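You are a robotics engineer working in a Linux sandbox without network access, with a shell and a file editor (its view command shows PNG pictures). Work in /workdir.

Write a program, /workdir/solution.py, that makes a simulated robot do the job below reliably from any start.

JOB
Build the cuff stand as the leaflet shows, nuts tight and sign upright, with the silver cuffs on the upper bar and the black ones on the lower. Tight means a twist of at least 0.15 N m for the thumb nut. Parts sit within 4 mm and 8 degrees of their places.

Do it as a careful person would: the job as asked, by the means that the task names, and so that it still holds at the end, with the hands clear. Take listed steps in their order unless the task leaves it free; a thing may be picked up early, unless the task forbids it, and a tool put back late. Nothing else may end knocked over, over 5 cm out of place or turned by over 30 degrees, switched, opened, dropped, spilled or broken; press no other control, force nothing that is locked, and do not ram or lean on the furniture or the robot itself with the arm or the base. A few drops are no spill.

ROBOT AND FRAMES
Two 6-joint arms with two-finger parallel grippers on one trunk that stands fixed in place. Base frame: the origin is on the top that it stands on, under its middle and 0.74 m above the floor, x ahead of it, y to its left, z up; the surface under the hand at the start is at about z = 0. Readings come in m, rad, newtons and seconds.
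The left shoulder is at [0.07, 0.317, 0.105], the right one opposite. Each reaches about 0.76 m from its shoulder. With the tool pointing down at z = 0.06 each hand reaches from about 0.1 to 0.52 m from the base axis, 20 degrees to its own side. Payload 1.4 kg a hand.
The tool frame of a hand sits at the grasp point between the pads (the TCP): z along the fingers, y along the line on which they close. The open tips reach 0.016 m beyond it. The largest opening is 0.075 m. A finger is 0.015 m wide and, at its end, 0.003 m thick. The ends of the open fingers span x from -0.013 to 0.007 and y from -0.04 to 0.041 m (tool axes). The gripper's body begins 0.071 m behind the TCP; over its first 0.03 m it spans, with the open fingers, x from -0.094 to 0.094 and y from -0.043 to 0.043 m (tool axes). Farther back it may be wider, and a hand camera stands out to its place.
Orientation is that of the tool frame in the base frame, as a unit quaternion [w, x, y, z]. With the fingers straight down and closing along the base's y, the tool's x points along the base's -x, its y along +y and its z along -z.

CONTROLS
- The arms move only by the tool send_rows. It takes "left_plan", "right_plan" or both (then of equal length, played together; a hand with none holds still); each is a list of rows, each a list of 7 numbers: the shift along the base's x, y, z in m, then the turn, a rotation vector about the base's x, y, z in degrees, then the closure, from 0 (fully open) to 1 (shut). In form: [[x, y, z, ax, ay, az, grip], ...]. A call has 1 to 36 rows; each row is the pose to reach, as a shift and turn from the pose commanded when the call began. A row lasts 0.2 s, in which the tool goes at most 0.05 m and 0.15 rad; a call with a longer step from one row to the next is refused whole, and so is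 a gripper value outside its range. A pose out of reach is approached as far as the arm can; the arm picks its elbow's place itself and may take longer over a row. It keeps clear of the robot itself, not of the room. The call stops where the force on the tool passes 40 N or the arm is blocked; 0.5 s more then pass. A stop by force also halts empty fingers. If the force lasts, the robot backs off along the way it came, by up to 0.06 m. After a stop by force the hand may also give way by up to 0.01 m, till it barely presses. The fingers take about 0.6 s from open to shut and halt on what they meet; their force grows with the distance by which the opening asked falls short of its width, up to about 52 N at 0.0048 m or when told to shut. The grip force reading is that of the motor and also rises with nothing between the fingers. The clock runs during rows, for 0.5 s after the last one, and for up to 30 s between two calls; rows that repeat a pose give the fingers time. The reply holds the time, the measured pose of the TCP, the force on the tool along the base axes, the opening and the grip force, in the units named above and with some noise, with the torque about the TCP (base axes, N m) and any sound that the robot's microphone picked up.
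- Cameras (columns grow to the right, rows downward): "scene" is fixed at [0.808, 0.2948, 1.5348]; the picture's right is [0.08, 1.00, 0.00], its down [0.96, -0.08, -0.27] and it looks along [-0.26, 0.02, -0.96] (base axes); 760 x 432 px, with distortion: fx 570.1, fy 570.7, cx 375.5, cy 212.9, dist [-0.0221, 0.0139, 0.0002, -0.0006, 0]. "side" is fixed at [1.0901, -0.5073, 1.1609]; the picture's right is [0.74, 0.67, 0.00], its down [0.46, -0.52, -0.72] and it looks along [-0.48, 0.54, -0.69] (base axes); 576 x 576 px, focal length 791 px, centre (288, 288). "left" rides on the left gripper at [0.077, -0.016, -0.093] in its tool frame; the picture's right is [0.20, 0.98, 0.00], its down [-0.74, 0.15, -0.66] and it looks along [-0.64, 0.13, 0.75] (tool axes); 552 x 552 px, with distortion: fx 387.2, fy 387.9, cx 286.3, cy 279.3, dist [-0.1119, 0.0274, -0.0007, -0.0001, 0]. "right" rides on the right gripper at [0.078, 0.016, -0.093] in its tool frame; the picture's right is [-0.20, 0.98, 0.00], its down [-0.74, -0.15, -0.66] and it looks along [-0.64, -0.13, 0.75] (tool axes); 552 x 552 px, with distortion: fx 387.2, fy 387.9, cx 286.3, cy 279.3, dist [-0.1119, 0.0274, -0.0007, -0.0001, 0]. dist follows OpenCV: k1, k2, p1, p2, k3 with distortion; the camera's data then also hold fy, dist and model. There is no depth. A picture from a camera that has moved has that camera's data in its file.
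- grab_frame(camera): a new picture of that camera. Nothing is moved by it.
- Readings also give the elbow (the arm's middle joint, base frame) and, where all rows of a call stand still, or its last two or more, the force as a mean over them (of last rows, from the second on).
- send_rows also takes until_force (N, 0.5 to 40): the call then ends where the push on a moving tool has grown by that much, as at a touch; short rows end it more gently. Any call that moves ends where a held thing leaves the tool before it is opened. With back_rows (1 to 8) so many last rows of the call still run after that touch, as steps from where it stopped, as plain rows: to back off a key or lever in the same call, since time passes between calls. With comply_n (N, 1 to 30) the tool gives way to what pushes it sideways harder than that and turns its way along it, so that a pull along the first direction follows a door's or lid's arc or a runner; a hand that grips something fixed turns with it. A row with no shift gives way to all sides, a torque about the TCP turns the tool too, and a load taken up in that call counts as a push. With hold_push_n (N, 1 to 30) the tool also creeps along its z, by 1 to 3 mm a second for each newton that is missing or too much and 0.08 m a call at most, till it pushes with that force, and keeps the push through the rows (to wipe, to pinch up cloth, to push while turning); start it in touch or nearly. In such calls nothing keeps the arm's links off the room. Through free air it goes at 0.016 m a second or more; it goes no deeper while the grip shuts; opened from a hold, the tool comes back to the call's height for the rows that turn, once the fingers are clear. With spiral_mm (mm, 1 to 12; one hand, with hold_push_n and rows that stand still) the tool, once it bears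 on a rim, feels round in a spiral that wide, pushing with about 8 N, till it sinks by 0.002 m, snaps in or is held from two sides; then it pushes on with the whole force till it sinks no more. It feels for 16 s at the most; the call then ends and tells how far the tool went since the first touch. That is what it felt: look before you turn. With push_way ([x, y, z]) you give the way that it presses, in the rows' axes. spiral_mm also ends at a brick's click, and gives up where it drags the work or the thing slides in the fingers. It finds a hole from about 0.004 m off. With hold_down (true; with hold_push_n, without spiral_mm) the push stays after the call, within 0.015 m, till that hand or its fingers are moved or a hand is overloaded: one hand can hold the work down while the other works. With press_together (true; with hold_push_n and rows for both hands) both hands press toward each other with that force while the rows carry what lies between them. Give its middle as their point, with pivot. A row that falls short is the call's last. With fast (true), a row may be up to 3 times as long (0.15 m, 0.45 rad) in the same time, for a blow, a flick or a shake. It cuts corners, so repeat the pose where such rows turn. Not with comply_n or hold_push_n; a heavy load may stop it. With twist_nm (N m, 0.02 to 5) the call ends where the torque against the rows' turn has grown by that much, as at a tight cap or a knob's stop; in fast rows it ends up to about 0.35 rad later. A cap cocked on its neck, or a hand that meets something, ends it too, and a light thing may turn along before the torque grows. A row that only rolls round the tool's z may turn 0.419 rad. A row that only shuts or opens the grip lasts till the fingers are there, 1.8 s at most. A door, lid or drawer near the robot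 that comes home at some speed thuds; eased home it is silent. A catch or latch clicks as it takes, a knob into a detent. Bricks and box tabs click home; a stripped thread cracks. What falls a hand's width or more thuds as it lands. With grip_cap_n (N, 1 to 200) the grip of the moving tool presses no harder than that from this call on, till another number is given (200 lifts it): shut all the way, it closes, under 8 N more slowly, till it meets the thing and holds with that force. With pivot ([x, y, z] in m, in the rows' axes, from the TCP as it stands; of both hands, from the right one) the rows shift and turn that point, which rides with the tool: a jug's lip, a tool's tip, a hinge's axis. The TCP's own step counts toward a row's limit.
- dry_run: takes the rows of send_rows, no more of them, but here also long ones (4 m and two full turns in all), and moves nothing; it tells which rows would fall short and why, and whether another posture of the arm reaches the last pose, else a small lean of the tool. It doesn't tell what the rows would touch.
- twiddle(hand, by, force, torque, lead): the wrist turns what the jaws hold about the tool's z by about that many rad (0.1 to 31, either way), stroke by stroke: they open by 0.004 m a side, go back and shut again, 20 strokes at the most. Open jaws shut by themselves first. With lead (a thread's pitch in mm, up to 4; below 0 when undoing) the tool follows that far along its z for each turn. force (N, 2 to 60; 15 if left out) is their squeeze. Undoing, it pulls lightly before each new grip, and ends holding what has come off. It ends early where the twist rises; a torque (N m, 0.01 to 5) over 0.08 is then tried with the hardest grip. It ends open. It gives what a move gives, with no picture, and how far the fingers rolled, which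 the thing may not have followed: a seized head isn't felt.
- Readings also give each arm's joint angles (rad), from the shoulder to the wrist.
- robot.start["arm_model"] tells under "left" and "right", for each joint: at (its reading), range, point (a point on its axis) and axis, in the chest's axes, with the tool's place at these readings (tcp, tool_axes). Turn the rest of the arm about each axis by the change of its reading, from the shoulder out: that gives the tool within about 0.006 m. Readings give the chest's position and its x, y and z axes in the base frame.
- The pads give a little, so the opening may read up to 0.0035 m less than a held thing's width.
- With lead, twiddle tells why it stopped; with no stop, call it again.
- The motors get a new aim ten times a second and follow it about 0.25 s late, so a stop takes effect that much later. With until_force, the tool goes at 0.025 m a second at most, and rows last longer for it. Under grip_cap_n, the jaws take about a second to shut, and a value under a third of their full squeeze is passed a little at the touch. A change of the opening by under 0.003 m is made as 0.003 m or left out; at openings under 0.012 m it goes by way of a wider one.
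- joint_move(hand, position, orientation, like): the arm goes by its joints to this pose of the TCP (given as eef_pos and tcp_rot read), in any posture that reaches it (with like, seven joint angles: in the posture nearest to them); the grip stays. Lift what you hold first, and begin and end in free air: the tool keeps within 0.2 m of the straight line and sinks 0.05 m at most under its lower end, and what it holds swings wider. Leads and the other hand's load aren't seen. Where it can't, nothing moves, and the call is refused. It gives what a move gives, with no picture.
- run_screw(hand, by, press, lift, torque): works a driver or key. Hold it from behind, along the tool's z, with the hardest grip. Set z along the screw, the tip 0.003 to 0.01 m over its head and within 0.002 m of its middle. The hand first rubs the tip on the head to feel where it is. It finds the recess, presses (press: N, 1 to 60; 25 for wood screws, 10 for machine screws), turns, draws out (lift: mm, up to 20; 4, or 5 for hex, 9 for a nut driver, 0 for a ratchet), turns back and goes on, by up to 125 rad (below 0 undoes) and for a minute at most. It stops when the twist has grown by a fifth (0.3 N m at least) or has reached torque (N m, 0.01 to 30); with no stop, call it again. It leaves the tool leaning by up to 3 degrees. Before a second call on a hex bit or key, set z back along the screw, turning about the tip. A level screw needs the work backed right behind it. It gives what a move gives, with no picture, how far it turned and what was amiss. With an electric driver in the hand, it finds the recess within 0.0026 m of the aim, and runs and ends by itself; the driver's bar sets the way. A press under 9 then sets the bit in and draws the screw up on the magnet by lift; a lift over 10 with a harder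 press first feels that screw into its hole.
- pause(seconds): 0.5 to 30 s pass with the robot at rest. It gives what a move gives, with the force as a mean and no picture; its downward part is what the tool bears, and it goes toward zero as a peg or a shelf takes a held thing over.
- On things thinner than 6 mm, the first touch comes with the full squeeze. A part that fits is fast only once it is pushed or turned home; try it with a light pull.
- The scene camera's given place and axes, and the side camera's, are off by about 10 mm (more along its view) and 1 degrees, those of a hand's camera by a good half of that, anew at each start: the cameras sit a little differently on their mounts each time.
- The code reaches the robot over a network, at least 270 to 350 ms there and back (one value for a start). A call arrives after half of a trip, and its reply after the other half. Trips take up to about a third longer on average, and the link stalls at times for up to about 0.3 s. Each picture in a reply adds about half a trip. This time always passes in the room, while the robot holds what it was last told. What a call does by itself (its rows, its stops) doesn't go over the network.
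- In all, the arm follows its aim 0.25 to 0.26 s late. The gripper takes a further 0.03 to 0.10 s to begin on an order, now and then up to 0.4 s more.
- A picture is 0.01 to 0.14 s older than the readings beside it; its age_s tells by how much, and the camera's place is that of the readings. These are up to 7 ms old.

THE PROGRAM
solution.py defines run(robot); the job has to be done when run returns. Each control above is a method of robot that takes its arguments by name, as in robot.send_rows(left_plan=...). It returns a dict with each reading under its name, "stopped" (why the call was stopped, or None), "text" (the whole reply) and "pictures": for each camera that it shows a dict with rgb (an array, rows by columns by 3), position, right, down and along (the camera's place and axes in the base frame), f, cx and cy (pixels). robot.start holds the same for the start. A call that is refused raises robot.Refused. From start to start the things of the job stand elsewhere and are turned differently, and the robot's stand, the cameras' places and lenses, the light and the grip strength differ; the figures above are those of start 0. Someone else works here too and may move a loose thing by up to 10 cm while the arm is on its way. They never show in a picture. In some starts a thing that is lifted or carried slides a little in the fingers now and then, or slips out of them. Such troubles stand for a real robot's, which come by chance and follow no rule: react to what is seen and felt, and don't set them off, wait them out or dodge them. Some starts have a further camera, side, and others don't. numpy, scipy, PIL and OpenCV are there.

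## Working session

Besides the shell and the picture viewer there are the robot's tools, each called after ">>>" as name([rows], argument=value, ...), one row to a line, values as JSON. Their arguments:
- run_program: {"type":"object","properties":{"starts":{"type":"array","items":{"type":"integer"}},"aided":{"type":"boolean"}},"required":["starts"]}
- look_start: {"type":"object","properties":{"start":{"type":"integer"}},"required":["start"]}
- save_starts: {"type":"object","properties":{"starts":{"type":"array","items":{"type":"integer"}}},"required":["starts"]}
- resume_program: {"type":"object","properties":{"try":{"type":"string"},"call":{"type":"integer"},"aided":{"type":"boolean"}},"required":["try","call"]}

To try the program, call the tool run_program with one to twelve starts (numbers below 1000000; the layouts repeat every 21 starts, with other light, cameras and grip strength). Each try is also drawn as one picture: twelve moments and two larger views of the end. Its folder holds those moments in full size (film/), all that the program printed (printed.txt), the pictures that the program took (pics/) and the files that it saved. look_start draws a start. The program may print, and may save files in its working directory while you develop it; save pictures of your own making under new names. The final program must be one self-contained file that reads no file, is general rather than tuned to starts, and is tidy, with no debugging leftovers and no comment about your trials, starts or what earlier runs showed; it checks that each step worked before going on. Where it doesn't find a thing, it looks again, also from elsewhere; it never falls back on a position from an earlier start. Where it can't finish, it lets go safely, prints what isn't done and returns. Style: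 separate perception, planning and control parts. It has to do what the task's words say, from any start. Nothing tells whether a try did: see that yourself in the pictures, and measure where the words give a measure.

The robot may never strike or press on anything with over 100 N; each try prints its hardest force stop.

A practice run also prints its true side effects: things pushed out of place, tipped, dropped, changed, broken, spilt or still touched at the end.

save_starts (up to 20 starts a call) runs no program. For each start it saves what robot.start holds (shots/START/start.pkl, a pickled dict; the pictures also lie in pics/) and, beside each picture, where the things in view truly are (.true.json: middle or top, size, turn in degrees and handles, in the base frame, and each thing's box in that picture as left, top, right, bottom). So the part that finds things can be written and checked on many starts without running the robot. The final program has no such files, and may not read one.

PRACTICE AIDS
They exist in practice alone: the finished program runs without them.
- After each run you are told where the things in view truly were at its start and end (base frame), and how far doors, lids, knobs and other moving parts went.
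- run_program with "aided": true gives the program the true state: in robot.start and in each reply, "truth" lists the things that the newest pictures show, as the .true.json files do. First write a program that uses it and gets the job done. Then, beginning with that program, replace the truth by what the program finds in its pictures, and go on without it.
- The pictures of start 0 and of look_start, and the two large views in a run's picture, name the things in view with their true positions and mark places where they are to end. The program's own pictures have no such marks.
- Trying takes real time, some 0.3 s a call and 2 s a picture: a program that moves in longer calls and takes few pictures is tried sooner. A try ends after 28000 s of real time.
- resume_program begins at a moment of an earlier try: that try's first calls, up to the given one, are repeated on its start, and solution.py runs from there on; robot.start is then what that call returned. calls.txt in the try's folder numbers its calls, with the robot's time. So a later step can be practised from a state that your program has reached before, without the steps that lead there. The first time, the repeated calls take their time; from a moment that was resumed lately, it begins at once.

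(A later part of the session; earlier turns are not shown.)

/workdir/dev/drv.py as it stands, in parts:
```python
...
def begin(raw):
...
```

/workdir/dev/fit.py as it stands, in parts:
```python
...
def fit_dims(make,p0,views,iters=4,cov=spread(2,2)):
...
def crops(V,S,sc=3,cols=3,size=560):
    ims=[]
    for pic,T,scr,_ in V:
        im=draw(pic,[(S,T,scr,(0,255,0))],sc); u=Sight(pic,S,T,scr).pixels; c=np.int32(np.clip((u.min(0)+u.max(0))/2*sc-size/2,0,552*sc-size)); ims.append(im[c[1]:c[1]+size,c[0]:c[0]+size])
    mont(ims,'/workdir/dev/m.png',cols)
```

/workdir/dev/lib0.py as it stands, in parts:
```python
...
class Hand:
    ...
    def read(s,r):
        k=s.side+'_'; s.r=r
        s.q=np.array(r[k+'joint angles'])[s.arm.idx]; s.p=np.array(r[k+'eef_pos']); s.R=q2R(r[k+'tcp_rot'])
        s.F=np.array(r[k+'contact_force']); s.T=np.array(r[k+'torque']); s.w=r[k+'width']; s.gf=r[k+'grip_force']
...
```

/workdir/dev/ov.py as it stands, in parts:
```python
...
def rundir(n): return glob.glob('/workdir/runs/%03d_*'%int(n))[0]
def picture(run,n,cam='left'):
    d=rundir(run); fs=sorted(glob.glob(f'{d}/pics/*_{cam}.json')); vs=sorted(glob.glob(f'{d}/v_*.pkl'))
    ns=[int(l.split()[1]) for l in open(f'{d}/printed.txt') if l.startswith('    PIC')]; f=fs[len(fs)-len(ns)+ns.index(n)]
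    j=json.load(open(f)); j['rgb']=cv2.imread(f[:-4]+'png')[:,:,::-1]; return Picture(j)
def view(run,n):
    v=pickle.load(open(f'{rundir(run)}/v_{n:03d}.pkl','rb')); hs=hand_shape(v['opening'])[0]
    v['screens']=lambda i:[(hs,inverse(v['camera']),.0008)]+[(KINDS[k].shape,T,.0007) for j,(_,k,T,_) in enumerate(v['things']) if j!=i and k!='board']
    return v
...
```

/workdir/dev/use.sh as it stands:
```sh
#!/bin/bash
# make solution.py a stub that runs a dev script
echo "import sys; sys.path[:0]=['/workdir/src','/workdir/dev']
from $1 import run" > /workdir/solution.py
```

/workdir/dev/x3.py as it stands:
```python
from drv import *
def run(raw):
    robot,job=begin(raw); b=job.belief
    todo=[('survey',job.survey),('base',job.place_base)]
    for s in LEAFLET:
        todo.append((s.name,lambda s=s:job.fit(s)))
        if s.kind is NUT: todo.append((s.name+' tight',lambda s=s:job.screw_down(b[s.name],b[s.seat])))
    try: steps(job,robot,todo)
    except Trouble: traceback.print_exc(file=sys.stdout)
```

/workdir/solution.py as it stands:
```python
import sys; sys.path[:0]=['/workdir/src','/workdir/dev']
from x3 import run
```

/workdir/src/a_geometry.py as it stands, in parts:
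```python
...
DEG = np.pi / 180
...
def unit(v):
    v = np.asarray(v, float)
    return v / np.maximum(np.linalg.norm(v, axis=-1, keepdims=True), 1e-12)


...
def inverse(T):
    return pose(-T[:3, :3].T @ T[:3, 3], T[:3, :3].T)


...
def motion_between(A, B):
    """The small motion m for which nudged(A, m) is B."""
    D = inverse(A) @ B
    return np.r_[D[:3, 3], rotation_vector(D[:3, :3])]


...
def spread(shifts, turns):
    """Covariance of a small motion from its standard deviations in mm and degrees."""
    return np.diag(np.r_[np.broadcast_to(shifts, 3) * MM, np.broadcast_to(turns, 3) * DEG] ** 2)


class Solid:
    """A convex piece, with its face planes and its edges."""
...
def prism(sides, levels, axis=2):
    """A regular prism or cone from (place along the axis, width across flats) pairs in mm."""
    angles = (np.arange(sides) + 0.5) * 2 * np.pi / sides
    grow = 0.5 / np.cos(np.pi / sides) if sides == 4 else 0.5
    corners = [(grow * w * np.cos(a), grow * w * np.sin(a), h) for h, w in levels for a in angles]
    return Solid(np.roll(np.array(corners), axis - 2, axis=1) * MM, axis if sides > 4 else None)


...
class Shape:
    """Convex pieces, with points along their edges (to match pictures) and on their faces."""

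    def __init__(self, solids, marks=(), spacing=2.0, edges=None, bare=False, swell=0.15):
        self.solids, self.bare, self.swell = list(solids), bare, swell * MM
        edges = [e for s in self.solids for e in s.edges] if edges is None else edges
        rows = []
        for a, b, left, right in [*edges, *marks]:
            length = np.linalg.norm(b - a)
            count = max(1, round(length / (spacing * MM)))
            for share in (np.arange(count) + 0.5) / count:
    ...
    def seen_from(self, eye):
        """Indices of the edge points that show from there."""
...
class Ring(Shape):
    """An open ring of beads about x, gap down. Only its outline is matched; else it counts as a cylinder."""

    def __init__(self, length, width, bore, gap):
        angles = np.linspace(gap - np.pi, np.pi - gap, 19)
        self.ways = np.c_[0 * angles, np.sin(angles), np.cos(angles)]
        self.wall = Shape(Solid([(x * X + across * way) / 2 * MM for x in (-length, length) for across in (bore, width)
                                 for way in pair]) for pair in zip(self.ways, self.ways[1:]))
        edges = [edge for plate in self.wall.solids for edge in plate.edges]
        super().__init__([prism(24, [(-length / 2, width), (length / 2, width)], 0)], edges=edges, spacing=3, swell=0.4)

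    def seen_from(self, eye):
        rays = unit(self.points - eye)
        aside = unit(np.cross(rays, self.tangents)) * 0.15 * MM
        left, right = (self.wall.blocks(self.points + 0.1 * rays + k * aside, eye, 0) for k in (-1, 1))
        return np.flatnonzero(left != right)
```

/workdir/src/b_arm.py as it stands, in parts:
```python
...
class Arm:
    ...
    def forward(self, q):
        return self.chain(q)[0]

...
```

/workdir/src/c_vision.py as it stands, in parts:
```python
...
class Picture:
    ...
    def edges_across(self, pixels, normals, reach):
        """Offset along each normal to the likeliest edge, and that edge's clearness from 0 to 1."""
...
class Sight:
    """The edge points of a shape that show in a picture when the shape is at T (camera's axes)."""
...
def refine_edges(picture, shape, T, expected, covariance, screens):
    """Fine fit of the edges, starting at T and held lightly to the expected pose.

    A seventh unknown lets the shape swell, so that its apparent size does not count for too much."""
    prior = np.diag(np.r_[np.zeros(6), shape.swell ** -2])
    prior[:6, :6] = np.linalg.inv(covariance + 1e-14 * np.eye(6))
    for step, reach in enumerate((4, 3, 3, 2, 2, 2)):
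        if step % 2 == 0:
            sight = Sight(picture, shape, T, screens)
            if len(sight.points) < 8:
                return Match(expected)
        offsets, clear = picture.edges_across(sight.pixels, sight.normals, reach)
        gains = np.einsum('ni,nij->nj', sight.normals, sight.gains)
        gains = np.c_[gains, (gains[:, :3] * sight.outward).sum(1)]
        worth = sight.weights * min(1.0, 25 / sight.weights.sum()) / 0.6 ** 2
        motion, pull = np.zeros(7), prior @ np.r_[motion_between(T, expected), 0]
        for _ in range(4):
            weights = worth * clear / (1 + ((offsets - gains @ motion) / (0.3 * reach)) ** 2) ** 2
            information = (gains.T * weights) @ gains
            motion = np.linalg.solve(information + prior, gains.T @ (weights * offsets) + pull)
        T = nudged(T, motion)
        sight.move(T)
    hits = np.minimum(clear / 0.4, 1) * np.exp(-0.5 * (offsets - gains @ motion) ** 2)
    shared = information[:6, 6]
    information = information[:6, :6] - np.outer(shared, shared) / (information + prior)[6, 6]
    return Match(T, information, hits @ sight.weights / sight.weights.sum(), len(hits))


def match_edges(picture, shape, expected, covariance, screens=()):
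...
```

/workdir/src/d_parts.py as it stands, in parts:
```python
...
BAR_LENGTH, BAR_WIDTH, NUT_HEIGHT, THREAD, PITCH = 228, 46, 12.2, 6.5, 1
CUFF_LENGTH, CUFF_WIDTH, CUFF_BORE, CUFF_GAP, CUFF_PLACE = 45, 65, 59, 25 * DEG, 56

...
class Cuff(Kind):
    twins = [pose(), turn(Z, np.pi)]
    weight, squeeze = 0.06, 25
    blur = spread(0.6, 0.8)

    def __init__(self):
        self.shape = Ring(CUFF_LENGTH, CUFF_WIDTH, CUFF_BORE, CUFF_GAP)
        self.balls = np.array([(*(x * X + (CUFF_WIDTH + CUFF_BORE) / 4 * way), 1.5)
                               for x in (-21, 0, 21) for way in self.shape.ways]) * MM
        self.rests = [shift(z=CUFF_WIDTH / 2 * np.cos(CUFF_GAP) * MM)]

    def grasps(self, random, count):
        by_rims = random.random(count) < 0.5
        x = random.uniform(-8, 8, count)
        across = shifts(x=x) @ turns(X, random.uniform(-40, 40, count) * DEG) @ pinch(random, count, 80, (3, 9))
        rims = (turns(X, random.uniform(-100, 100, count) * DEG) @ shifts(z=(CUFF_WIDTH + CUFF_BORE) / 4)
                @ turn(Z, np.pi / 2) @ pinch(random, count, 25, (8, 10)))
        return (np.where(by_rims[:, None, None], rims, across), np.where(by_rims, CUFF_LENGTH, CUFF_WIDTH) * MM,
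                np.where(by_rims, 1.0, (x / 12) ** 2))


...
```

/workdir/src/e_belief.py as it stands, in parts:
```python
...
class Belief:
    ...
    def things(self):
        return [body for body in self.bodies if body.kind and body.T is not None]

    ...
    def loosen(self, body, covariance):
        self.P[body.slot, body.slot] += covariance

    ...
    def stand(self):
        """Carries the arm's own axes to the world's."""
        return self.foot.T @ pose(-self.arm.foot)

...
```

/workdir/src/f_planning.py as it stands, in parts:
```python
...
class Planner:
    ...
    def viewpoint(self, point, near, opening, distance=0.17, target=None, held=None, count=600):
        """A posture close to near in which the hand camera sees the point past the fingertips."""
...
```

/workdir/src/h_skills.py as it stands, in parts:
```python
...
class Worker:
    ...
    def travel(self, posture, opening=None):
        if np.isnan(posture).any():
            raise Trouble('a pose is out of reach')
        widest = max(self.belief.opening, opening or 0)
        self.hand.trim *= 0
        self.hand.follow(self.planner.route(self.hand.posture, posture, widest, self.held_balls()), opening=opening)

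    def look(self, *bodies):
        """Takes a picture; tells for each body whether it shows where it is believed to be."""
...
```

>>> resume_program(try="028_start13", call=373, aided=true)

```text
start 13: the program ran to its end; ended at 926 s after 2 calls; force stops 0; side effects: none; picture: runs/029_start13/film.png
truly, at the start (base frame, m): stand base middle [0.348, 0.412, 0.022], turned 91.0 degrees; short post middle [0.361, 0.64, 0.019], turned -73.0 degrees; velvet bar middle [0.336, 0.086, 0.032], turned 90.0 degrees; black polish cuff middle [0.524, 0.191, 0.04], turned -94.0 degrees; black polish cuff middle [0.535, 0.094, 0.04], turned -34.0 degrees; tall post middle [0.29, 0.682, 0.019], turned -15.0 degrees; velvet bar middle [0.396, 0.142, 0.032], turned 91.0 degrees; silver cuff middle [0.423, 0.725, 0.04], turned 158.0 degrees; silver cuff middle [0.473, 0.822, 0.04], turned 37.0 degrees; cream sign middle [0.502, 0.483, 0.037], turned 91.0 degrees; thumb nut middle [0.557, 0.272, 0.015], turned 175.0 degrees; thumb nut middle [0.462, 0.282, 0.015], turned 133.0 degrees; boxed cuff middle [0.285, -0.295, 0.034], turned 180.0 degrees; green work board middle [0.408, 0.412, 0.005], turned 91.0 degrees; boxed cuff middle [0.285, -0.39, 0.034], turned 180.0 degrees; sign holder middle [0.502, 0.483, 0.016], turned 91.0 degrees
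truly, at the end (base frame, m): stand base middle [0.353, 0.392, 0.022], turned -23.0 degrees; short post middle [0.344, 0.372, 0.084], turned 69.0 degrees; velvet bar middle [0.344, 0.371, 0.118], turned 155.0 degrees; black polish cuff middle [0.524, 0.191, 0.04], turned -94.0 degrees; black polish cuff middle [0.535, 0.093, 0.04], turned -34.0 degrees; tall post middle [0.373, 0.44, 0.126], turned -24.0 degrees; velvet bar middle [0.373, 0.44, 0.203], turned 155.0 degrees; silver cuff middle [0.423, 0.725, 0.04], turned 158.0 degrees; silver cuff middle [0.473, 0.822, 0.04], turned 37.0 degrees; cream sign middle [0.329, 0.333, 0.048], turned -22.0 degrees; thumb nut middle [0.344, 0.372, 0.147], turned -151.0 degrees; thumb nut middle [0.373, 0.44, 0.232], turned 163.0 degrees; boxed cuff middle [0.285, -0.295, 0.034], turned 180.0 degrees; boxed cuff middle [0.285, -0.39, 0.034], turned 180.0 degrees; sign holder middle [0.503, 0.483, 0.016], turned 90.0 degrees; green work board middle [0.408, 0.412, 0.005], turned 91.0 degrees
resumed /workdir/runs/028_start13/ck_0373.pkl upper nut tight [ 0.  -0.1 -0.1]
==== STEP first silver cuff
direct 0.7398860650162424
     > 14 rows t 925.5 trail [ 0.8 -2.2  0.4] [ 0.4 -0.1  0.1  0.1  0.5  0.8] F [-1.8, -2.3, 1.5] T [-0.1, 0.07, 0.05] w 0.0737 0.0
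    PIC 375
      see fingers None share 0.97 n 150 off [-0.1  0.   0.1  0.   0.   0. ] 
      see silver False share 0.53 n 168 off [ 1.1  0.5 -0.1  0.  -0.   0.2] sd [1.3 1.1 0.8 0.3 0.2 0.4]
Traceback (most recent call last):
  File "/workdir/dev/x3.py", line 8, in run
    try: steps(job,robot,todo)
         ~~~~~^^^^^^^^^^^^^^^^
  File "/workdir/dev/drv.py", line 56, in steps
    print('==== STEP',name,flush=True); f(); job.done.append(name); save(job,robot,name)
                                        ~^^
  File "/workdir/dev/x3.py", line 6, in <lambda>
    todo.append((s.name,lambda s=s:job.fit(s)))
                                   ~~~~~~~^^^
  File "/workdir/src/i_job.py", line 58, in fit
    way = self.fetch(step)
  File "/workdir/src/i_job.py", line 52, in fetch
    self.take(body, plan.grasp)
    ~~~~~~~~~^^^^^^^^^^^^^^^^^^
  File "/workdir/src/h_skills.py", line 51, in take
    raise Trouble(f'the {body.name} is not where it was')
a_geometry.Trouble: the silver is not where it was
```

```bash
cd /workdir; cat > dev/x4.py <<'E'
from drv import *
def run(raw):
    robot,job=begin(raw); b,hand=job.belief,job.hand; rnd=np.random.default_rng(0)
    for c in [x for x in b.things() if isinstance(x.kind,Cuff)]:
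        if np.linalg.norm(c.T[:2,3]-b.arm.foot[:2])>.6: continue
        seen=[]
        for k in range(7):
            best=None
            for j in range(6):
                near=hand.posture+rnd.standard_normal(6)*[.3,.5,.5,1,1,2]
                try: q=job.planner.viewpoint(c.T[:3,3],near,.075,.15,c)
                except Trouble: continue
                d=unit((b.stand@b.arm.forward(q)@b.camera.T)[:3,3]-c.T[:3,3]); sc=max([d@o for o in seen],default=0)
                if best is None or sc<best[0]: best=(sc,q,d)
            seen.append(best[2]); job.travel(best[1],.075); job.look(); job.eyes.see(b['board'])
E
dev/use.sh x4
```

```text
(no output)
```

>>> resume_program(try="028_start13", call=373, aided=true)

```text
start 13: the program ran to its end; ended at 1013 s after 42 calls; force stops 0; side effects: none; picture: runs/030_start13/film.png
truly, at the start (base frame, m): stand base middle [0.348, 0.412, 0.022], turned 91.0 degrees; short post middle [0.361, 0.64, 0.019], turned -73.0 degrees; velvet bar middle [0.336, 0.086, 0.032], turned 90.0 degrees; black polish cuff middle [0.524, 0.191, 0.04], turned -94.0 degrees; black polish cuff middle [0.535, 0.094, 0.04], turned -34.0 degrees; tall post middle [0.29, 0.682, 0.019], turned -15.0 degrees; velvet bar middle [0.396, 0.142, 0.032], turned 91.0 degrees; silver cuff middle [0.423, 0.725, 0.04], turned 158.0 degrees; silver cuff middle [0.473, 0.822, 0.04], turned 37.0 degrees; cream sign middle [0.502, 0.483, 0.037], turned 91.0 degrees; thumb nut middle [0.557, 0.272, 0.015], turned 175.0 degrees; thumb nut middle [0.462, 0.282, 0.015], turned 133.0 degrees; boxed cuff middle [0.285, -0.295, 0.034], turned 180.0 degrees; green work board middle [0.408, 0.412, 0.005], turned 91.0 degrees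; boxed cuff middle [0.285, -0.39, 0.034], turned 180.0 degrees; sign holder middle [0.502, 0.483, 0.016], turned 91.0 degrees
truly, at the end (base frame, m): stand base middle [0.353, 0.392, 0.022], turned -23.0 degrees; short post middle [0.344, 0.372, 0.084], turned 69.0 degrees; velvet bar middle [0.344, 0.371, 0.118], turned 155.0 degrees; black polish cuff middle [0.524, 0.191, 0.04], turned -94.0 degrees; black polish cuff middle [0.535, 0.093, 0.04], turned -34.0 degrees; tall post middle [0.373, 0.44, 0.126], turned -24.0 degrees; velvet bar middle [0.373, 0.44, 0.203], turned 155.0 degrees; silver cuff middle [0.423, 0.725, 0.04], turned 158.0 degrees; silver cuff middle [0.473, 0.822, 0.04], turned 37.0 degrees; cream sign middle [0.329, 0.333, 0.048], turned -22.0 degrees; thumb nut middle [0.344, 0.372, 0.147], turned -151.0 degrees; thumb nut middle [0.373, 0.44, 0.232], turned 163.0 degrees; boxed cuff middle [0.285, -0.295, 0.034], turned 180.0 degrees; boxed cuff middle [0.285, -0.39, 0.034], turned 180.0 degrees; sign holder middle [0.503, 0.483, 0.016], turned 90.0 degrees; green work board middle [0.408, 0.412, 0.005], turned 91.0 degrees
.5 -2.1] [-0.1  0.4 -0.3  0.3 -0.5 -0.1] F [3.5, -0.4, -0.8] T [-0.05, 0.02, -0.09] w 0.0746 0.1
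    PIC 401
      see fingers None share 0.93 n 150 off [-0. -0. -0.  0.  0.  0.] 
      see board True share 0.99 n 21 off [-0.3 -0.1 -0.3 -0.   0.1 -0.1] sd [1.2 1.1 0.8 0.2 0.2 0.2]
     > 24 rows t 991.8 trail [ 3.5  0.3 -0.1] [ 0.1  0.2 -0.1 -0.6 -0.4 -0. ] F [-1.2, -1.6, -0.4] T [-0.01, -0.07, 0.02] w 0.0746 0.1
    PIC 403
      see fingers None share 0.98 n 150 off [ 0. -0. -0.  0.  0.  0.] 
      see board True share 0.99 n 31 off [ 0.5  0.2 -0.   0.1 -0.  -0. ] sd [1.1 1.1 0.6 0.2 0.2 0.2]
     > 12 rows t 996.2 trail [ 0.6 -1.9  0.6] [ 0.1 -0.7  1.1 -0.6 -0.2  0.2] F [-8.8, -9.3, -3.9] T [0.02, -0.12, 0.04] w 0.0746 0.0
    PIC 405
      see fingers None share 0.99 n 150 off [ 0. -0. -0.  0.  0.  0.] 
      see board True share 0.94 n 40 off [-0.   0.9 -0.5  0.2 -0.  -0.1] sd [1.1 1.1 0.7 0.2 0.2 0.2]
     > 5 rows t 999.0 trail [ 1.1 -0.9 -1.2] [ 0.3  0.5 -0.7  0.6  0.6  0.2] F [4.1, 3.6, 0.2] T [-0.02, 0.04, 0.07] w 0.0746 0.2
    PIC 407
      see fingers None share 0.97 n 150 off [ 0. -0.  0.  0.  0.  0.] 
      see board True share 0.92 n 41 off [-0.4 -0.  -0.4 -0.1 -0.1 -0.2] sd [1.  1.  0.7 0.2 0.2 0.2]
     > 11 rows t 1003.1 trail [ 0.4 -0.8  2.1] [-0.  -0.4  0.3 -0.2 -0.4 -0.3] F [-9.7, -6.3, -3.9] T [0.0, -0.01, -0.05] w 0.0746 0.0
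    PIC 409
      see fingers None share 0.99 n 150 off [ 0. -0. -0.  0.  0.  0.] 
      see board True share 0.93 n 37 off [-0.6  0.1 -0.2  0.   0.1 -0.2] sd [1.  1.1 0.6 0.2 0.2 0.2]
     > 7 rows t 1006.4 trail [-0.2 -1.4 -1.6] [0.2 0.  0.1 0.2 0.3 0.2] F [5.5, 4.6, 0.8] T [-0.1, 0.03, 0.09] w 0.0746 0.0
    PIC 411
      see fingers None share 0.99 n 150 off [ 0. -0. -0.  0.  0.  0.] 
      see board True share 0.97 n 36 off [-0.1 -0.1 -0.2 -0.1 -0.2 -0.2] sd [1.  1.  0.6 0.2 0.2 0.2]
     > 5 rows t 1009.3 trail [ 1.1 -0.5 -1.9] [ 0.1  0.3 -0.2  0.1 -0.1 -0.2] F [2.2, 3.4, 0.0] T [-0.05, -0.01, -0.08] w 0.0746 0.1
    PIC 413
      see fingers None share 0.99 n 150 off [ 0. -0. -0.  0.  0.  0.] 
      see board True share 0.95 n 47 off [-0.5 -0.4  0.  -0.1 -0.  -0.2] sd [1.  1.  0.6 0.2 0.1 0.2]
     > 4 rows t 1012.0 trail [ 2.2 -1.3  0.1] [ 0.2  0.2 -0.5  0.5 -0.2 -0.2] F [-2.6, -2.1, 1.4] T [-0.04, 0.1, -0.1] w 0.0746 0.1
    PIC 415
      see fingers None share 0.99 n 150 off [ 0. -0. -0.  0.  0.  0.] 
      see board True share 0.97 n 34 off [-0.1 -0.2 -0.1 -0.1 -0.1 -0.1] sd [0.9 0.9 0.5 0.2 0.1 0.2]
```

```bash
cd /workdir; cat > dev/t8.py <<'E'
from fit import *
V=[]
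for run in (29,30):
  for f in sorted(glob.glob(rundir(run)+'/v_*.pkl')):
    n=int(f[-7:-4]); v=view(run,n); pic=None
    for i,(_,k,T,r) in enumerate(v['things']):
        if k==sys.argv[1] and np.linalg.norm(T[:3,3])<.22 and T[2,3]>0:
            pic=pic or picture(run,n); S=KINDS[k].shape; scr=v['screens'](i)
            sh=len(Sight(pic,S,T,scr).points)/len(S.seen_from(inverse(T)[:3,3]))
            if sh<.7: continue
            t=time.time(); m=match_edges(pic,S,T,spread(3,(3,3,4)),scr); print(run,n,k,'d %.2f share %.2f n %d'%(np.linalg.norm(T[:3,3]),m.share,m.count),motion_between(T,m.T)*K,'%.1fs'%(time.time()-t))
            V.append([pic,m.T,scr,T])
crops(V[:12],S,1.6,4,420)
E
cd dev; python3 t8.py silver
```

```text
29 375 silver d 0.17 share 0.82 n 173 [ 2.5   1.4   1.09  1.56 -1.21  3.9 ] 0.6s
30 403 silver d 0.17 share 0.62 n 145 [ 1.44  2.9   0.28 -0.39 -0.03  0.73] 0.6s
30 405 silver d 0.19 share 0.70 n 135 [ 2.69  1.55  0.64 -0.8   1.63  1.48] 0.5s
30 407 silver d 0.18 share 0.57 n 127 [ 3.54 -0.01  0.18  1.05 -0.44  3.42] 0.4s
30 409 silver d 0.18 share 0.58 n 166 [ 2.45  2.95  0.73 -0.36 -2.45  1.61] 0.4s
30 411 silver d 0.17 share 0.55 n 130 [ 3.8   2.33  0.18  0.04 -1.18  1.74] 0.5s
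30 413 silver d 0.22 share 0.62 n 163 [ 0.38  1.35 -2.46 -0.35  0.47 -0.16] 0.5s
30 415 silver d 0.17 share 0.63 n 109 [3.02 0.57 0.13 1.53 0.49 3.43] 0.5s
```

View /workdir/dev/m.png

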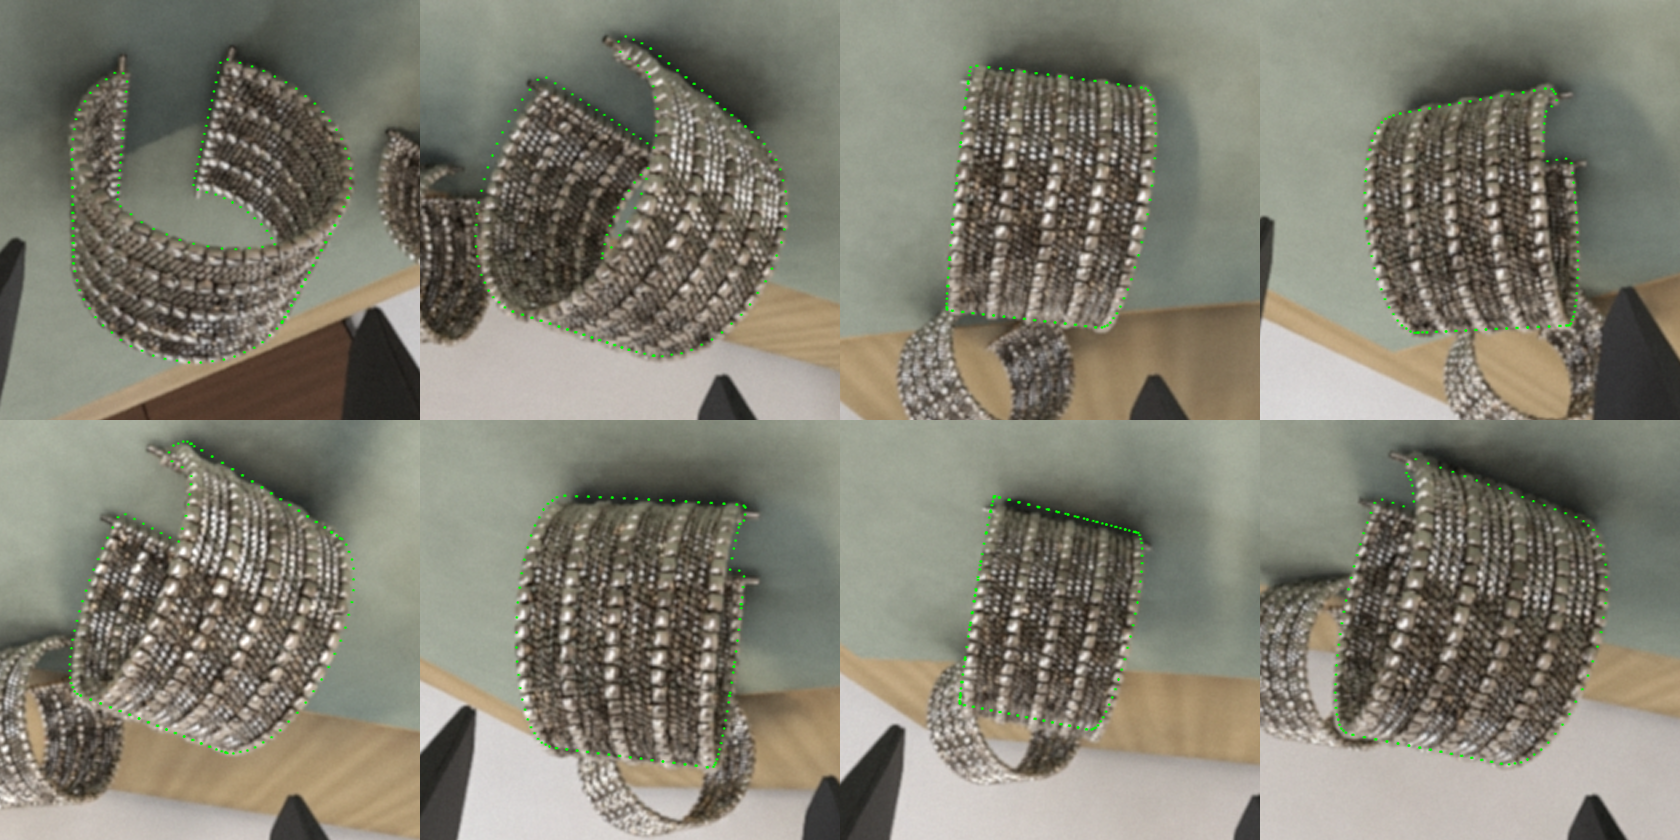

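```bash
cd /workdir; cat > dev/t9.py <<'E'
from fit import *
class R2(Ring):
    def __init__(self,length,wall,gap,tall,skew):
        angles=np.linspace(gap*DEG-np.pi,np.pi-gap*DEG,19); width=65; bore=width-2*wall
        self.ways=np.c_[skew/65*np.sin(angles/2),np.sin(angles),np.cos(angles)*tall/65]
        self.wall=Shape(Solid([(x*X+across*way)/2*MM for x in(-length,length) for across in (bore,width) for way in pair]) for pair in zip(self.ways,self.ways[1:]))
        edges=[e for p in self.wall.solids for e in p.edges]
        Shape.__init__(self,[prism(24,[(-length/2,width),(length/2,width)],0)],edges=edges,spacing=3.1,swell=.4)
for kind in('silver','black'):
  V=[]
  for run in (18,29,30):
    for f in sorted(glob.glob(rundir(run)+'/v_*.pkl')):
      n=int(f[-7:-4]); v=view(run,n); pic=None
      for i,(_,k,T,r) in enumerate(v['things']):
        if k==kind and np.linalg.norm(T[:3,3])<.27 and T[2,3]>0:
            pic=pic or picture(run,n); S=KINDS[k].shape; scr=v['screens'](i)
            sh=len(Sight(pic,S,T,scr).points)/len(S.seen_from(inverse(T)[:3,3]))
            if sh<.7: continue
            m=match_edges(pic,S,T,spread(3,(3,3,4)),scr); V.append([pic.beads,m.T,scr,T])
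  print(kind,len(V))
  p=fit_dims(R2,dict(length=44,wall=3,gap=25,tall=65,skew=0),V,6,spread(4,3))
  print(np.array([motion_between(v[3],v[1])*K for v in V]))
E
cd dev; time python3 t9.py
```

```text
silver 13
{'length': 43.94, 'wall': 3.33, 'gap': 24.66, 'tall': 66.17, 'skew': -0.11} share 0.659
{'length': 43.98, 'wall': 3.47, 'gap': 24.51, 'tall': 66.9, 'skew': -0.34} share 0.685
{'length': 44.04, 'wall': 3.61, 'gap': 24.62, 'tall': 67.33, 'skew': -0.26} share 0.691
{'length': 44.09, 'wall': 3.59, 'gap': 24.52, 'tall': 67.52, 'skew': -0.23} share 0.687
{'length': 44.15, 'wall': 3.69, 'gap': 24.58, 'tall': 67.61, 'skew': -0.15} share 0.685
{'length': 44.18, 'wall': 3.72, 'gap': 24.49, 'tall': 67.64, 'skew': -0.1} share 0.684
[[ 0.73  2.24  0.41  0.2   1.27  0.57]
 [ 0.18  3.29  0.78 -2.29  1.09  2.72]
 [ 2.66  1.48  0.41 -0.11 -1.18  3.33]
 [-3.28 -0.83  0.64  2.    1.73 -1.72]
 [ 4.67  1.09 -1.17 -2.48  0.42  1.5 ]
 [-0.67  3.02 -0.7   1.27  0.63 -0.89]
 [ 3.01  1.54  0.88  0.15  0.83  1.94]
 [ 3.66 -0.23 -0.26 -0.41 -1.7   3.34]
 [ 3.09  1.5  -0.36 -1.16 -0.93  1.59]
 [-2.74 -0.03 -1.05 -0.03 -1.09  1.38]
 [ 2.92  0.85 -0.56 -0.16  0.43  2.79]
 [ 0.8   1.98 -0.91 -0.13  0.26  0.74]
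 [ 3.02  0.8  -1.08  0.09  0.41  2.47]]
black 18
{'length': 43.99, 'wall': 2.27, 'gap': 23.78, 'tall': 65.22, 'skew': -0.01} share 0.785
{'length': 43.99, 'wall': 1.96, 'gap': 23.45, 'tall': 65.33, 'skew': 0.01} share 0.787
{'length': 43.98, 'wall': 1.83, 'gap': 23.34, 'tall': 65.39, 'skew': 0.02} share 0.789
{'length': 43.98, 'wall': 1.79, 'gap': 23.3, 'tall': 65.42, 'skew': 0.02} share 0.79
{'length': 43.94, 'wall': 1.8, 'gap': 23.22, 'tall': 65.24, 'skew': 0.14} share 0.79
{'length': 43.92, 'wall': 1.8, 'gap': 23.19, 'tall': 65.12, 'skew': 0.22} share 0.79
[[-0.17  0.63 -1.85 -0.19 -0.38 -0.21]
 [ 0.1   0.19 -1.6  -0.08  0.03  0.72]
 [ 0.91  2.48  0.32 -0.95  0.34 -0.53]
 [ 2.54 -0.04 -0.65  0.36 -0.53 -0.16]
 [-0.32  1.44  0.38  0.33  0.27  0.04]
 [-1.44  1.5  -0.9  -0.07 -1.47 -0.01]
 [ 0.09  0.52  0.8   0.38 -0.84 -0.08]
 [ 0.14  1.7  -0.9  -0.    0.69 -0.07]
 [-0.51  1.75 -0.27 -0.04 -0.95 -0.34]
 [ 0.13  1.39  0.34  0.02 -0.01 -0.14]
 [-0.83  1.87 -0.07  0.63 -0.54 -0.45]
 [ 1.46  0.67  1.08 -0.51  0.28  0.46]
 [ 0.75  2.13 -0.17  0.01 -0.19  1.05]
 [-1.09  1.53 -0.37  0.91  0.18 -1.4 ]
 [ 1.7   0.92  0.82 -0.26  0.03  0.16]
 [ 0.92  1.94 -0.25 -0.   -0.69  1.3 ]
 [ 0.51  1.03 -0.79 -0.34  0.07  0.54]
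 [-0.27  0.83  1.65 -0.05 -0.43  0.49]]
real	0m29.776s
user	0m29.609s
sys	0m0.347s
```

```bash
cd /workdir; python3 - <<'E'
s=open('src/a_geometry.py').read()
s=s.replace('''    """Convex pieces, with points along their edges (to match pictures) and on their faces."""
''','''    """Convex pieces, with points along their edges that are matched to pictures."""
    roughness = 1.0
''')
s=s.replace('''else it counts as a cylinder."""
''','''else it counts as a cylinder."""
    roughness = 1.6
''')
open('src/a_geometry.py','w').write(s)
s=open('src/c_vision.py').read()
s=s.replace("/ 0.6 ** 2\n","/ (0.6 * shape.roughness) ** 2\n")
s=s.replace("/ (0.3 * reach)) ** 2) ** 2","/ (0.3 * reach * shape.roughness)) ** 2) ** 2")
s=s.replace("np.exp(-0.5 * (offsets - gains @ motion) ** 2)","np.exp(-0.5 * ((offsets - gains @ motion) / shape.roughness) ** 2)")
s=s.replace('''        offsets, clear = picture.edges_across(sight.pixels, sight.normals, reach)
        gains''','''        offsets, clear = picture.edges_across(sight.pixels, sight.normals, round(reach * shape.roughness))
        gains''')
open('src/c_vision.py','w').write(s)
s=open('src/d_parts.py').read()
s=s.replace("Ring(CUFF_LENGTH, ","Ring(CUFF_LENGTH - 1, ").replace("45, 65, 59, 25 * DEG","45, 65, 59, 24 * DEG").replace("spread(0.6, 0.8)","spread(0.8, 1)")
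open('src/d_parts.py','w').write(s)
s=open('dev/x3.py').read()
s=s.replace("    todo=[(","    for x in b.things():\n        if isinstance(x.kind,Cuff) and x.parent is None: b.loosen(x,spread((3,3,1),(.3,.3,3)))\n    todo=[(")
open('dev/x3.py','w').write(s)
E
cd dev; python3 t8.py silver; cd ..; dev/use.sh x3
```

```text
29 375 silver d 0.17 share 0.90 n 173 [ 2.99  1.57  1.35  0.85 -0.9   3.62] 0.4s
30 403 silver d 0.17 share 0.71 n 156 [ 2.03  2.81  0.26 -1.14 -0.18  1.49] 0.5s
30 405 silver d 0.19 share 0.76 n 129 [ 2.6   2.33  1.44 -0.24  1.31  1.6 ] 0.4s
30 407 silver d 0.18 share 0.64 n 158 [ 3.27  0.48  0.81  0.37 -0.15  3.04] 0.4s
30 409 silver d 0.18 share 0.66 n 139 [ 2.72  1.85  0.89  0.62 -0.68  1.9 ] 0.4s
30 411 silver d 0.17 share 0.68 n 124 [ 3.65  2.8   0.34 -0.75 -0.51  2.8 ] 0.4s
30 413 silver d 0.22 share 0.71 n 149 [ 0.48  2.77 -1.37 -0.    0.43  0.32] 0.4s
30 415 silver d 0.17 share 0.71 n 111 [2.95 0.82 0.15 0.39 0.51 2.15] 0.4s
```

>>> resume_program(try="028_start13", call=373, aided=true)

```text
start 13: the program ran to its end; ended at 1102 s after 90 calls; force stops 0; side effects: cs black0 is still touched; picture: runs/031_start13/film.png
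truly, at the start (base frame, m): stand base middle [0.348, 0.412, 0.022], turned 91.0 degrees; short post middle [0.361, 0.64, 0.019], turned -73.0 degrees; velvet bar middle [0.336, 0.086, 0.032], turned 90.0 degrees; black polish cuff middle [0.524, 0.191, 0.04], turned -94.0 degrees; black polish cuff middle [0.535, 0.094, 0.04], turned -34.0 degrees; tall post middle [0.29, 0.682, 0.019], turned -15.0 degrees; velvet bar middle [0.396, 0.142, 0.032], turned 91.0 degrees; silver cuff middle [0.423, 0.725, 0.04], turned 158.0 degrees; silver cuff middle [0.473, 0.822, 0.04], turned 37.0 degrees; cream sign middle [0.502, 0.483, 0.037], turned 91.0 degrees; thumb nut middle [0.557, 0.272, 0.015], turned 175.0 degrees; thumb nut middle [0.462, 0.282, 0.015], turned 133.0 degrees; boxed cuff middle [0.285, -0.295, 0.034], turned 180.0 degrees; green work board middle [0.408, 0.412, 0.005], turned 91.0 degrees; boxed cuff middle [0.285, -0.39, 0.034], turned 180.0 degrees; sign holder middle [0.502, 0.483, 0.016], turned 91.0 degrees
truly, at the end (base frame, m): stand base middle [0.353, 0.392, 0.022], turned -23.0 degrees; short post middle [0.344, 0.372, 0.084], turned 69.0 degrees; velvet bar middle [0.344, 0.371, 0.118], turned 155.0 degrees; black polish cuff middle [0.525, 0.191, 0.073], turned -94.0 degrees; black polish cuff middle [0.395, 0.348, 0.113], turned -26.0 degrees; tall post middle [0.373, 0.44, 0.126], turned -24.0 degrees; velvet bar middle [0.373, 0.44, 0.203], turned 156.0 degrees; silver cuff middle [0.425, 0.416, 0.198], turned 155.0 degrees; silver cuff middle [0.321, 0.463, 0.198], turned -25.0 degrees; cream sign middle [0.329, 0.333, 0.048], turned -22.0 degrees; thumb nut middle [0.344, 0.372, 0.147], turned -151.0 degrees; thumb nut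 middle [0.373, 0.44, 0.232], turned 163.0 degrees; boxed cuff middle [0.285, -0.295, 0.034], turned 180.0 degrees; boxed cuff middle [0.285, -0.39, 0.034], turned 180.0 degrees; green work board middle [0.408, 0.412, 0.005], turned 91.0 degrees; sign holder middle [0.503, 0.483, 0.016], turned 90.0 degrees
-0.3 -0.6 -0.4] F [0.3, 1.4, -2.3] T [-0.01, -0.04, -0.09] w 0.0749 0.1
== CHECKPOINT first black cuff call 455 t 1088.2
==== STEP second black cuff
direct 0.8699321542513246
     > 13 rows t 1092.3 trail [-0.9 -1.  -1. ] [ 0.  -0.1  0.1 -0.1 -0.4  0.6] F [-6.4, 3.5, -1.9] T [-0.13, 0.04, -0.01] w 0.0749 0.0
    PIC 457
      see fingers None share 0.97 n 150 off [-0. -0. -0. -0.  0.  0.] 
      see black True share 0.85 n 134 off [ 0.1  2.1 -0.8 -0.1  0.   0.3] sd [3.2 3.2 1.2 0.4 0.4 3. ]
     > 4 rows t 1095.0 trail [-0.8  0.9  1. ] [-0.1 -0.1 -0.1  0.4 -0.1  0.1] F [-6.4, 2.2, -0.2] T [0.05, 0.0, 0.09] w 0.0749 0.0
     > 2 rows t 1096.2 trail [0.5 0.1 0. ] [-0.1  0.2 -0.4  0.3 -0.1  0.1] F [-4.7, 2.0, -0.3] T [0.01, 0.03, 0.03] w 0.0749 0.2
     > 4 rows t 1097.9 trail [-0.6 -1.1  0.9] [ 0.2  0.1 -0.4  0.6  0.3  0.5] F [-5.2, 2.0, 1.7] T [0.07, 0.06, 0.04] w 0.0749 0.0
     > 2 rows t 1099.6 trail [ 0.4 -1.4 -0.5] [ 0.2  0.2 -0.1 -0.2  0.2  0.2] F [-2.2, 2.1, 1.6] T [-0.03, 0.05, 0.02] w 0.0643 22.0
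     > 5 rows t 1101.5 trail [ 1.2 -3.  -1.4] [ 0.4  0.6 -0.5  0.   0.3  0.2] F [6.3, -3.5, 0.6] T [-0.01, 0.09, 0.01] w 0.0643 21.7
    PIC 463
      see black True share 0.78 n 126 off [-2.3  0.3  0.4 -0.1  0.3 -0. ] sd [1.4 0.7 1.1 1.  0.8 1. ]
Traceback (most recent call last):
  File "/workdir/dev/x3.py", line 10, in run
    try: steps(job,robot,todo)
         ~~~~~^^^^^^^^^^^^^^^^
  File "/workdir/dev/drv.py", line 56, in steps
    print('==== STEP',name,flush=True); f(); job.done.append(name); save(job,robot,name)
                                        ~^^
  File "/workdir/dev/x3.py", line 8, in <lambda>
    todo.append((s.name,lambda s=s:job.fit(s)))
                                   ~~~~~~~^^^
  File "/workdir/src/i_job.py", line 60, in fit
    (self.slide_on if isinstance(step.kind, Cuff) else self.insert)(seat, way)
    ~~~~~~~~~~~~~~~~~~~~~~~~~~~~~~~~~~~~~~~~~~~~~~~~~~~~~~~~~~~~~~~^^^^^^^^^^^
  File "/workdir/src/h_skills.py", line 176, in slide_on
    self.travel(hand.posture_for(tool(way[0])))
    ~~~~~~~~~~~^^^^^^^^^^^^^^^^^^^^^^^^^^^^^^^^
  File "/workdir/src/h_skills.py", line 29, in travel
    self.hand.follow(self.planner.route(self.hand.posture, posture, widest, self.held_balls()), opening=opening)
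                     ~~~~~~~~~~~~~~~~~~^^^^^^^^^^^^^^^^^^^^^^^^^^^^^^^^^^^^^^^^^^^^^^^^^^^^^^^
  File "/workdir/src/f_planning.py", line 356, in route
    raise Trouble('no free way for the arm')
a_geometry.Trouble: no free way for the arm
```

```bash
cd /workdir; grep -vE "fingers|  > " runs/031_start13/printed.txt | cut -c1-150 | head -120
```

```text
resumed /workdir/runs/028_start13/ck_0373.pkl upper nut tight [ 0.  -0.1 -0.1]
==== STEP first silver cuff
direct 0.739880078347765
    PIC 375
      see silver True share 0.90 n 175 off [ 2.5  1.8  1.5  0.  -0.2  3.7] sd [3.3 3.2 1.3 0.4 0.4 3. ]
    PIC 381
      see silver True share 0.84 n 175 off [ 1.8  0.6  1.4  0.3 -0.4  0.7] sd [1.6 0.6 1.  1.  0.8 1. ]
    PIC 383
      see upper bar True share 0.83 n 62 off [-0.5  1.  -0.2 -0.3 -0.2 -2.9] sd [3.1 3.1 0.8 1.2 1.1 2.6]
      see silver True share 0.88 n 130 off [ 1.1 -0.8 -1.9 -0.1 -0.4  0.3] sd [0.9 0.5 0.7 0.8 0.7 0.8]
    PIC 386
      see upper bar True share 0.91 n 68 off [-0.8  0.4 -0.1 -0.1 -0.1  0. ] sd [0.7 1.  0.7 0.7 0.3 0.5]
      see silver True share 0.78 n 120 off [ 0.6 -0.4 -1.1 -0.1 -0.4  0.2] sd [0.7 0.4 0.6 0.7 0.6 0.7]
off [ 0.79 -0.82  0.27] [-0.15  0.06 -0.01]
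    PIC 388
      see upper bar True share 0.92 n 66 off [-0.3  0.6  0.   0.1 -0.1 -0. ] sd [0.8 0.8 0.6 0.7 0.3 0.4]
      see silver True share 0.73 n 99 off [ 0.4 -0.2 -0.9  0.  -0.2  0.1] sd [0.6 0.4 0.5 0.7 0.6 0.6]
off [ 0.44 -1.08 -0.44] [ 0.18 -0.05  0.07]
    PIC 390
      see upper bar True share 0.95 n 72 off [-0.   0.2 -0.1  0.  -0.1  0.1] sd [0.7 0.6 0.6 0.3 0.2 0.2]
      see silver True share 0.66 n 92 off [ 0.4 -0.3 -0.8 -0.  -0.1 -0. ] sd [0.6 0.4 0.4 0.7 0.5 0.6]
off [ 1.06 -0.33  0.3 ] [-0.07 -0.08 -0.19]
    PIC 394
      see first silver cuff True share 0.91 n 118 off [ 1.2 -1.1  0.7  1.5 -0.3 -1. ] sd [1.7 1.6 1.6 2.  2.  2. ]
fitted [ 0.7  -0.73  0.45  0.4  -0.1  -0.6 ]
== CHECKPOINT first silver cuff call 395 t 962.7
==== STEP second silver cuff
direct inf
detour 3.7879678415911404
    PIC 397
      see silver True share 0.79 n 237 off [-5.2 -2.3  1.8  0.   0.   1.1] sd [3.3 3.3 1.5 0.4 0.4 3.1]
    PIC 403
      see silver True share 0.71 n 140 off [-1.2  0.2  1.   0.3 -0.4 -0.2] sd [1.7 0.5 1.3 1.  0.7 1. ]
    PIC 405
      see silver True share 0.65 n 140 off [-0.1  0.1  0.3  0.1 -0.1 -0.4] sd [1.1 0.4 0.7 0.9 0.6 0.8]
    PIC 410
      see silver True share 0.73 n 160 off [-0.2  0.9  1.3  0.6  1.  -1.4] sd [1.5 1.4 1.3 2.2 2.1 2.1]
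direct 1.0299884132086012
    PIC 412
      see silver True share 0.82 n 147 off [ 1.   0.3  0.5 -0.6  0.2 -0.3] sd [1.3 1.1 1.  1.5 1.2 1.2]
    PIC 418
      see silver True share 0.82 n 146 off [-0.6 -0.2  0.5 -0.1 -0.4 -0.2] sd [1.2 0.5 0.9 1.  1.1 1. ]
    PIC 420
      see base True share 0.91 n 103 off [-0.5  0.9  0.   0.1  0.2  0.1] sd [0.8 1.  0.6 0.2 0.1 0.2]
      see upper bar True share 0.59 n 81 off [ 0.5 -0.8 -0.2  0.2  0.1  0.3] sd [3.  3.  0.5 1.  1.  1. ]
      see silver True share 0.74 n 145 off [-0.2 -0.3  0.2  0.  -0.5 -0.4] sd [0.8 0.4 0.6 0.8 0.8 0.8]
    PIC 422
      see base True share 0.78 n 112 off [ 0.3 -0.2  0.2  0.   0.  -0.1] sd [0.7 0.8 0.5 0.1 0.1 0.2]
      see upper bar True share 0.76 n 71 off [ 0.3 -0.5 -0.3 -0.   0.1 -0.2] sd [1.  0.6 0.5 0.3 0.3 0.3]
      see silver True share 0.74 n 146 off [-0.2 -0.2  0.   0.1 -0.3 -0.1] sd [0.6 0.4 0.6 0.7 0.7 0.7]
off [ 0.1  -1.38  0.  ] [-0.25 -0.2  -0.03]
    PIC 425
      see base True share 0.94 n 114 off [-0.1  1.   0.2  0.1  0.   0. ] sd [0.9 0.9 0.5 0.1 0.1 0.2]
      see upper bar True share 0.77 n 58 off [ 0.1  0.3 -0.1 -0.1  0.   0.1] sd [0.9 0.4 0.5 0.3 0.3 0.3]
      see silver True share 0.72 n 116 off [ 0.2 -0.4  0.5  0.1 -0.4 -0.3] sd [0.6 0.4 0.5 0.6 0.6 0.6]
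off [ 0.33 -1.71  0.4 ] [ 0.27 -0.23 -0.24]
    PIC 428
      see upper bar True share 0.77 n 145 off [ 0.8 -0.2 -0.1 -0.   0.2 -0.2] sd [0.9 0.6 0.6 0.3 0.3 0.3]
      see silver True share 0.74 n 90 off [-0.  -0.5  0.3  0.  -0.3 -0.2] sd [0.5 0.4 0.5 0.6 0.6 0.6]
off [0.14 0.95 0.65] [ 0.15 -0.51  0.23]
    PIC 432
      see base True share 0.94 n 61 off [-0.2  0.1  0.   0.   0.  -0.2] sd [1.  0.9 0.5 0.1 0.1 0.1]
      see second silver cuff True share 0.79 n 113 off [-0.9 -0.   0.6  0.1 -1.4 -1.1] sd [1.6 1.5 1.5 2.  2.  2. ]
fitted [-0.48  0.1   0.22  0.05 -0.87 -0.71]
== CHECKPOINT second silver cuff call 433 t 1045.5
==== STEP first black cuff
direct 0.752704178014145
    PIC 435
      see black True share 0.88 n 167 off [ 0.7  0.4  1.1 -0.1 -0.1  1.6] sd [3.2 3.2 1.2 0.4 0.4 3. ]
    PIC 440
      see black True share 0.82 n 158 off [-1.4 -0.3  1.1 -0.4  0.2 -0.1] sd [1.5 0.6 1.1 1.  0.8 1. ]
    PIC 442
      see lower bar True share 0.82 n 62 off [-1.   1.2  0.4 -0.5 -0.1 -3.3] sd [1.8 1.7 0.8 1.1 1.1 2.5]
      see black True share 0.76 n 138 off [-0.8 -0.2  0.6 -0.5  0.2 -0.2] sd [0.9 0.5 0.7 0.8 0.7 0.8]
    PIC 444
      see lower bar True share 0.85 n 72 off [ 0.3 -0.2 -0.  -0.1  0.  -0.4] sd [0.7 1.  0.7 0.8 0.4 0.5]
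      see black True share 0.82 n 117 off [-0.3  0.   0.3 -0.1  0.1 -0.4] sd [0.7 0.4 0.6 0.7 0.6 0.7]
off [-1.04  0.82  0.95] [0.35 0.21 0.5 ]
    PIC 447
      see lower bar True share 0.93 n 64 off [-0.5  0.5  0.1  0.3  0.  -0.1] sd [0.7 0.8 0.6 0.7 0.3 0.4]
      see black True share 0.74 n 98 off [-0.1  0.   0.3  0.   0.3  0.1] sd [0.6 0.4 0.5 0.7 0.6 0.6]
off [ 0.1  -0.83  0.09] [-0.13 -0.01  0.43]
    PIC 450
      see lower bar True share 0.94 n 69 off [ 0.6 -1.   0.3  0.5  0.   0.1] sd [0.6 0.7 0.5 0.6 0.3 0.3]
      see black True share 0.74 n 92 off [0.1 0.1 0.2 0.1 0.3 0.1] sd [0.6 0.4 0.4 0.7 0.5 0.6]
off [-1.13 -0.73  0.02] [-0.56 -0.13 -0.38]
    PIC 454
      see first black cuff True share 0.92 n 109 off [ 0.2 -0.   0.5  0.6 -0.3 -1.4] sd [1.7 1.6 1.6 2.  2.  2. ]
fitted [ 0.12  0.02  0.29  0.08 -0.15 -0.94]
== CHECKPOINT first black cuff call 455 t 1088.2
==== STEP second black cuff
direct 0.8699321542513246
    PIC 457
      see black True share 0.85 n 134 off [ 0.1  2.1 -0.8 -0.1  0.   0.3] sd [3.2 3.2 1.2 0.4 0.4 3. ]
    PIC 463
      see black True share 0.78 n 126 off [-2.3  0.3  0.4 -0.1  0.3 -0. ] sd [1.4 0.7 1.1 1.  0.8 1. ]
Traceback (most recent call last):
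  File "/workdir/dev/x3.py", line 10, in run
    try: steps(job,robot,todo)
         ~~~~~^^^^^^^^^^^^^^^^
  File "/workdir/dev/drv.py", line 56, in steps
    print('==== STEP',name,flush=True); f(); job.done.append(name); save(job,robot,name)
                                        ~^^
  File "/workdir/dev/x3.py", line 8, in <lambda>
    todo.append((s.name,lambda s=s:job.fit(s)))
                                   ~~~~~~~^^^
  File "/workdir/src/i_job.py", line 60, in fit
    (self.slide_on if isinstance(step.kind, Cuff) else self.insert)(seat, way)
    ~~~~~~~~~~~~~~~~~~~~~~~~~~~~~~~~~~~~~~~~~~~~~~~~~~~~~~~~~~~~~~~^^^^^^^^^^^
  File "/workdir/src/h_skills.py", line 176, in slide_on
    self.travel(hand.posture_for(tool(way[0])))
    ~~~~~~~~~~~^^^^^^^^^^^^^^^^^^^^^^^^^^^^^^^^
  File "/workdir/src/h_skills.py", line 29, in travel
    self.hand.follow(self.planner.route(self.hand.posture, posture, widest, self.held_balls()), opening=opening)
                     ~~~~~~~~~~~~~~~~~~^^^^^^^^^^^^^^^^^^^^^^^^^^^^^^^^^^^^^^^^^^^^^^^^^^^^^^^
  File "/workdir/src/f_planning.py", line 356, in route
    raise Trouble('no free way for the arm')
a_geometry.Trouble: no free way for the arm
```

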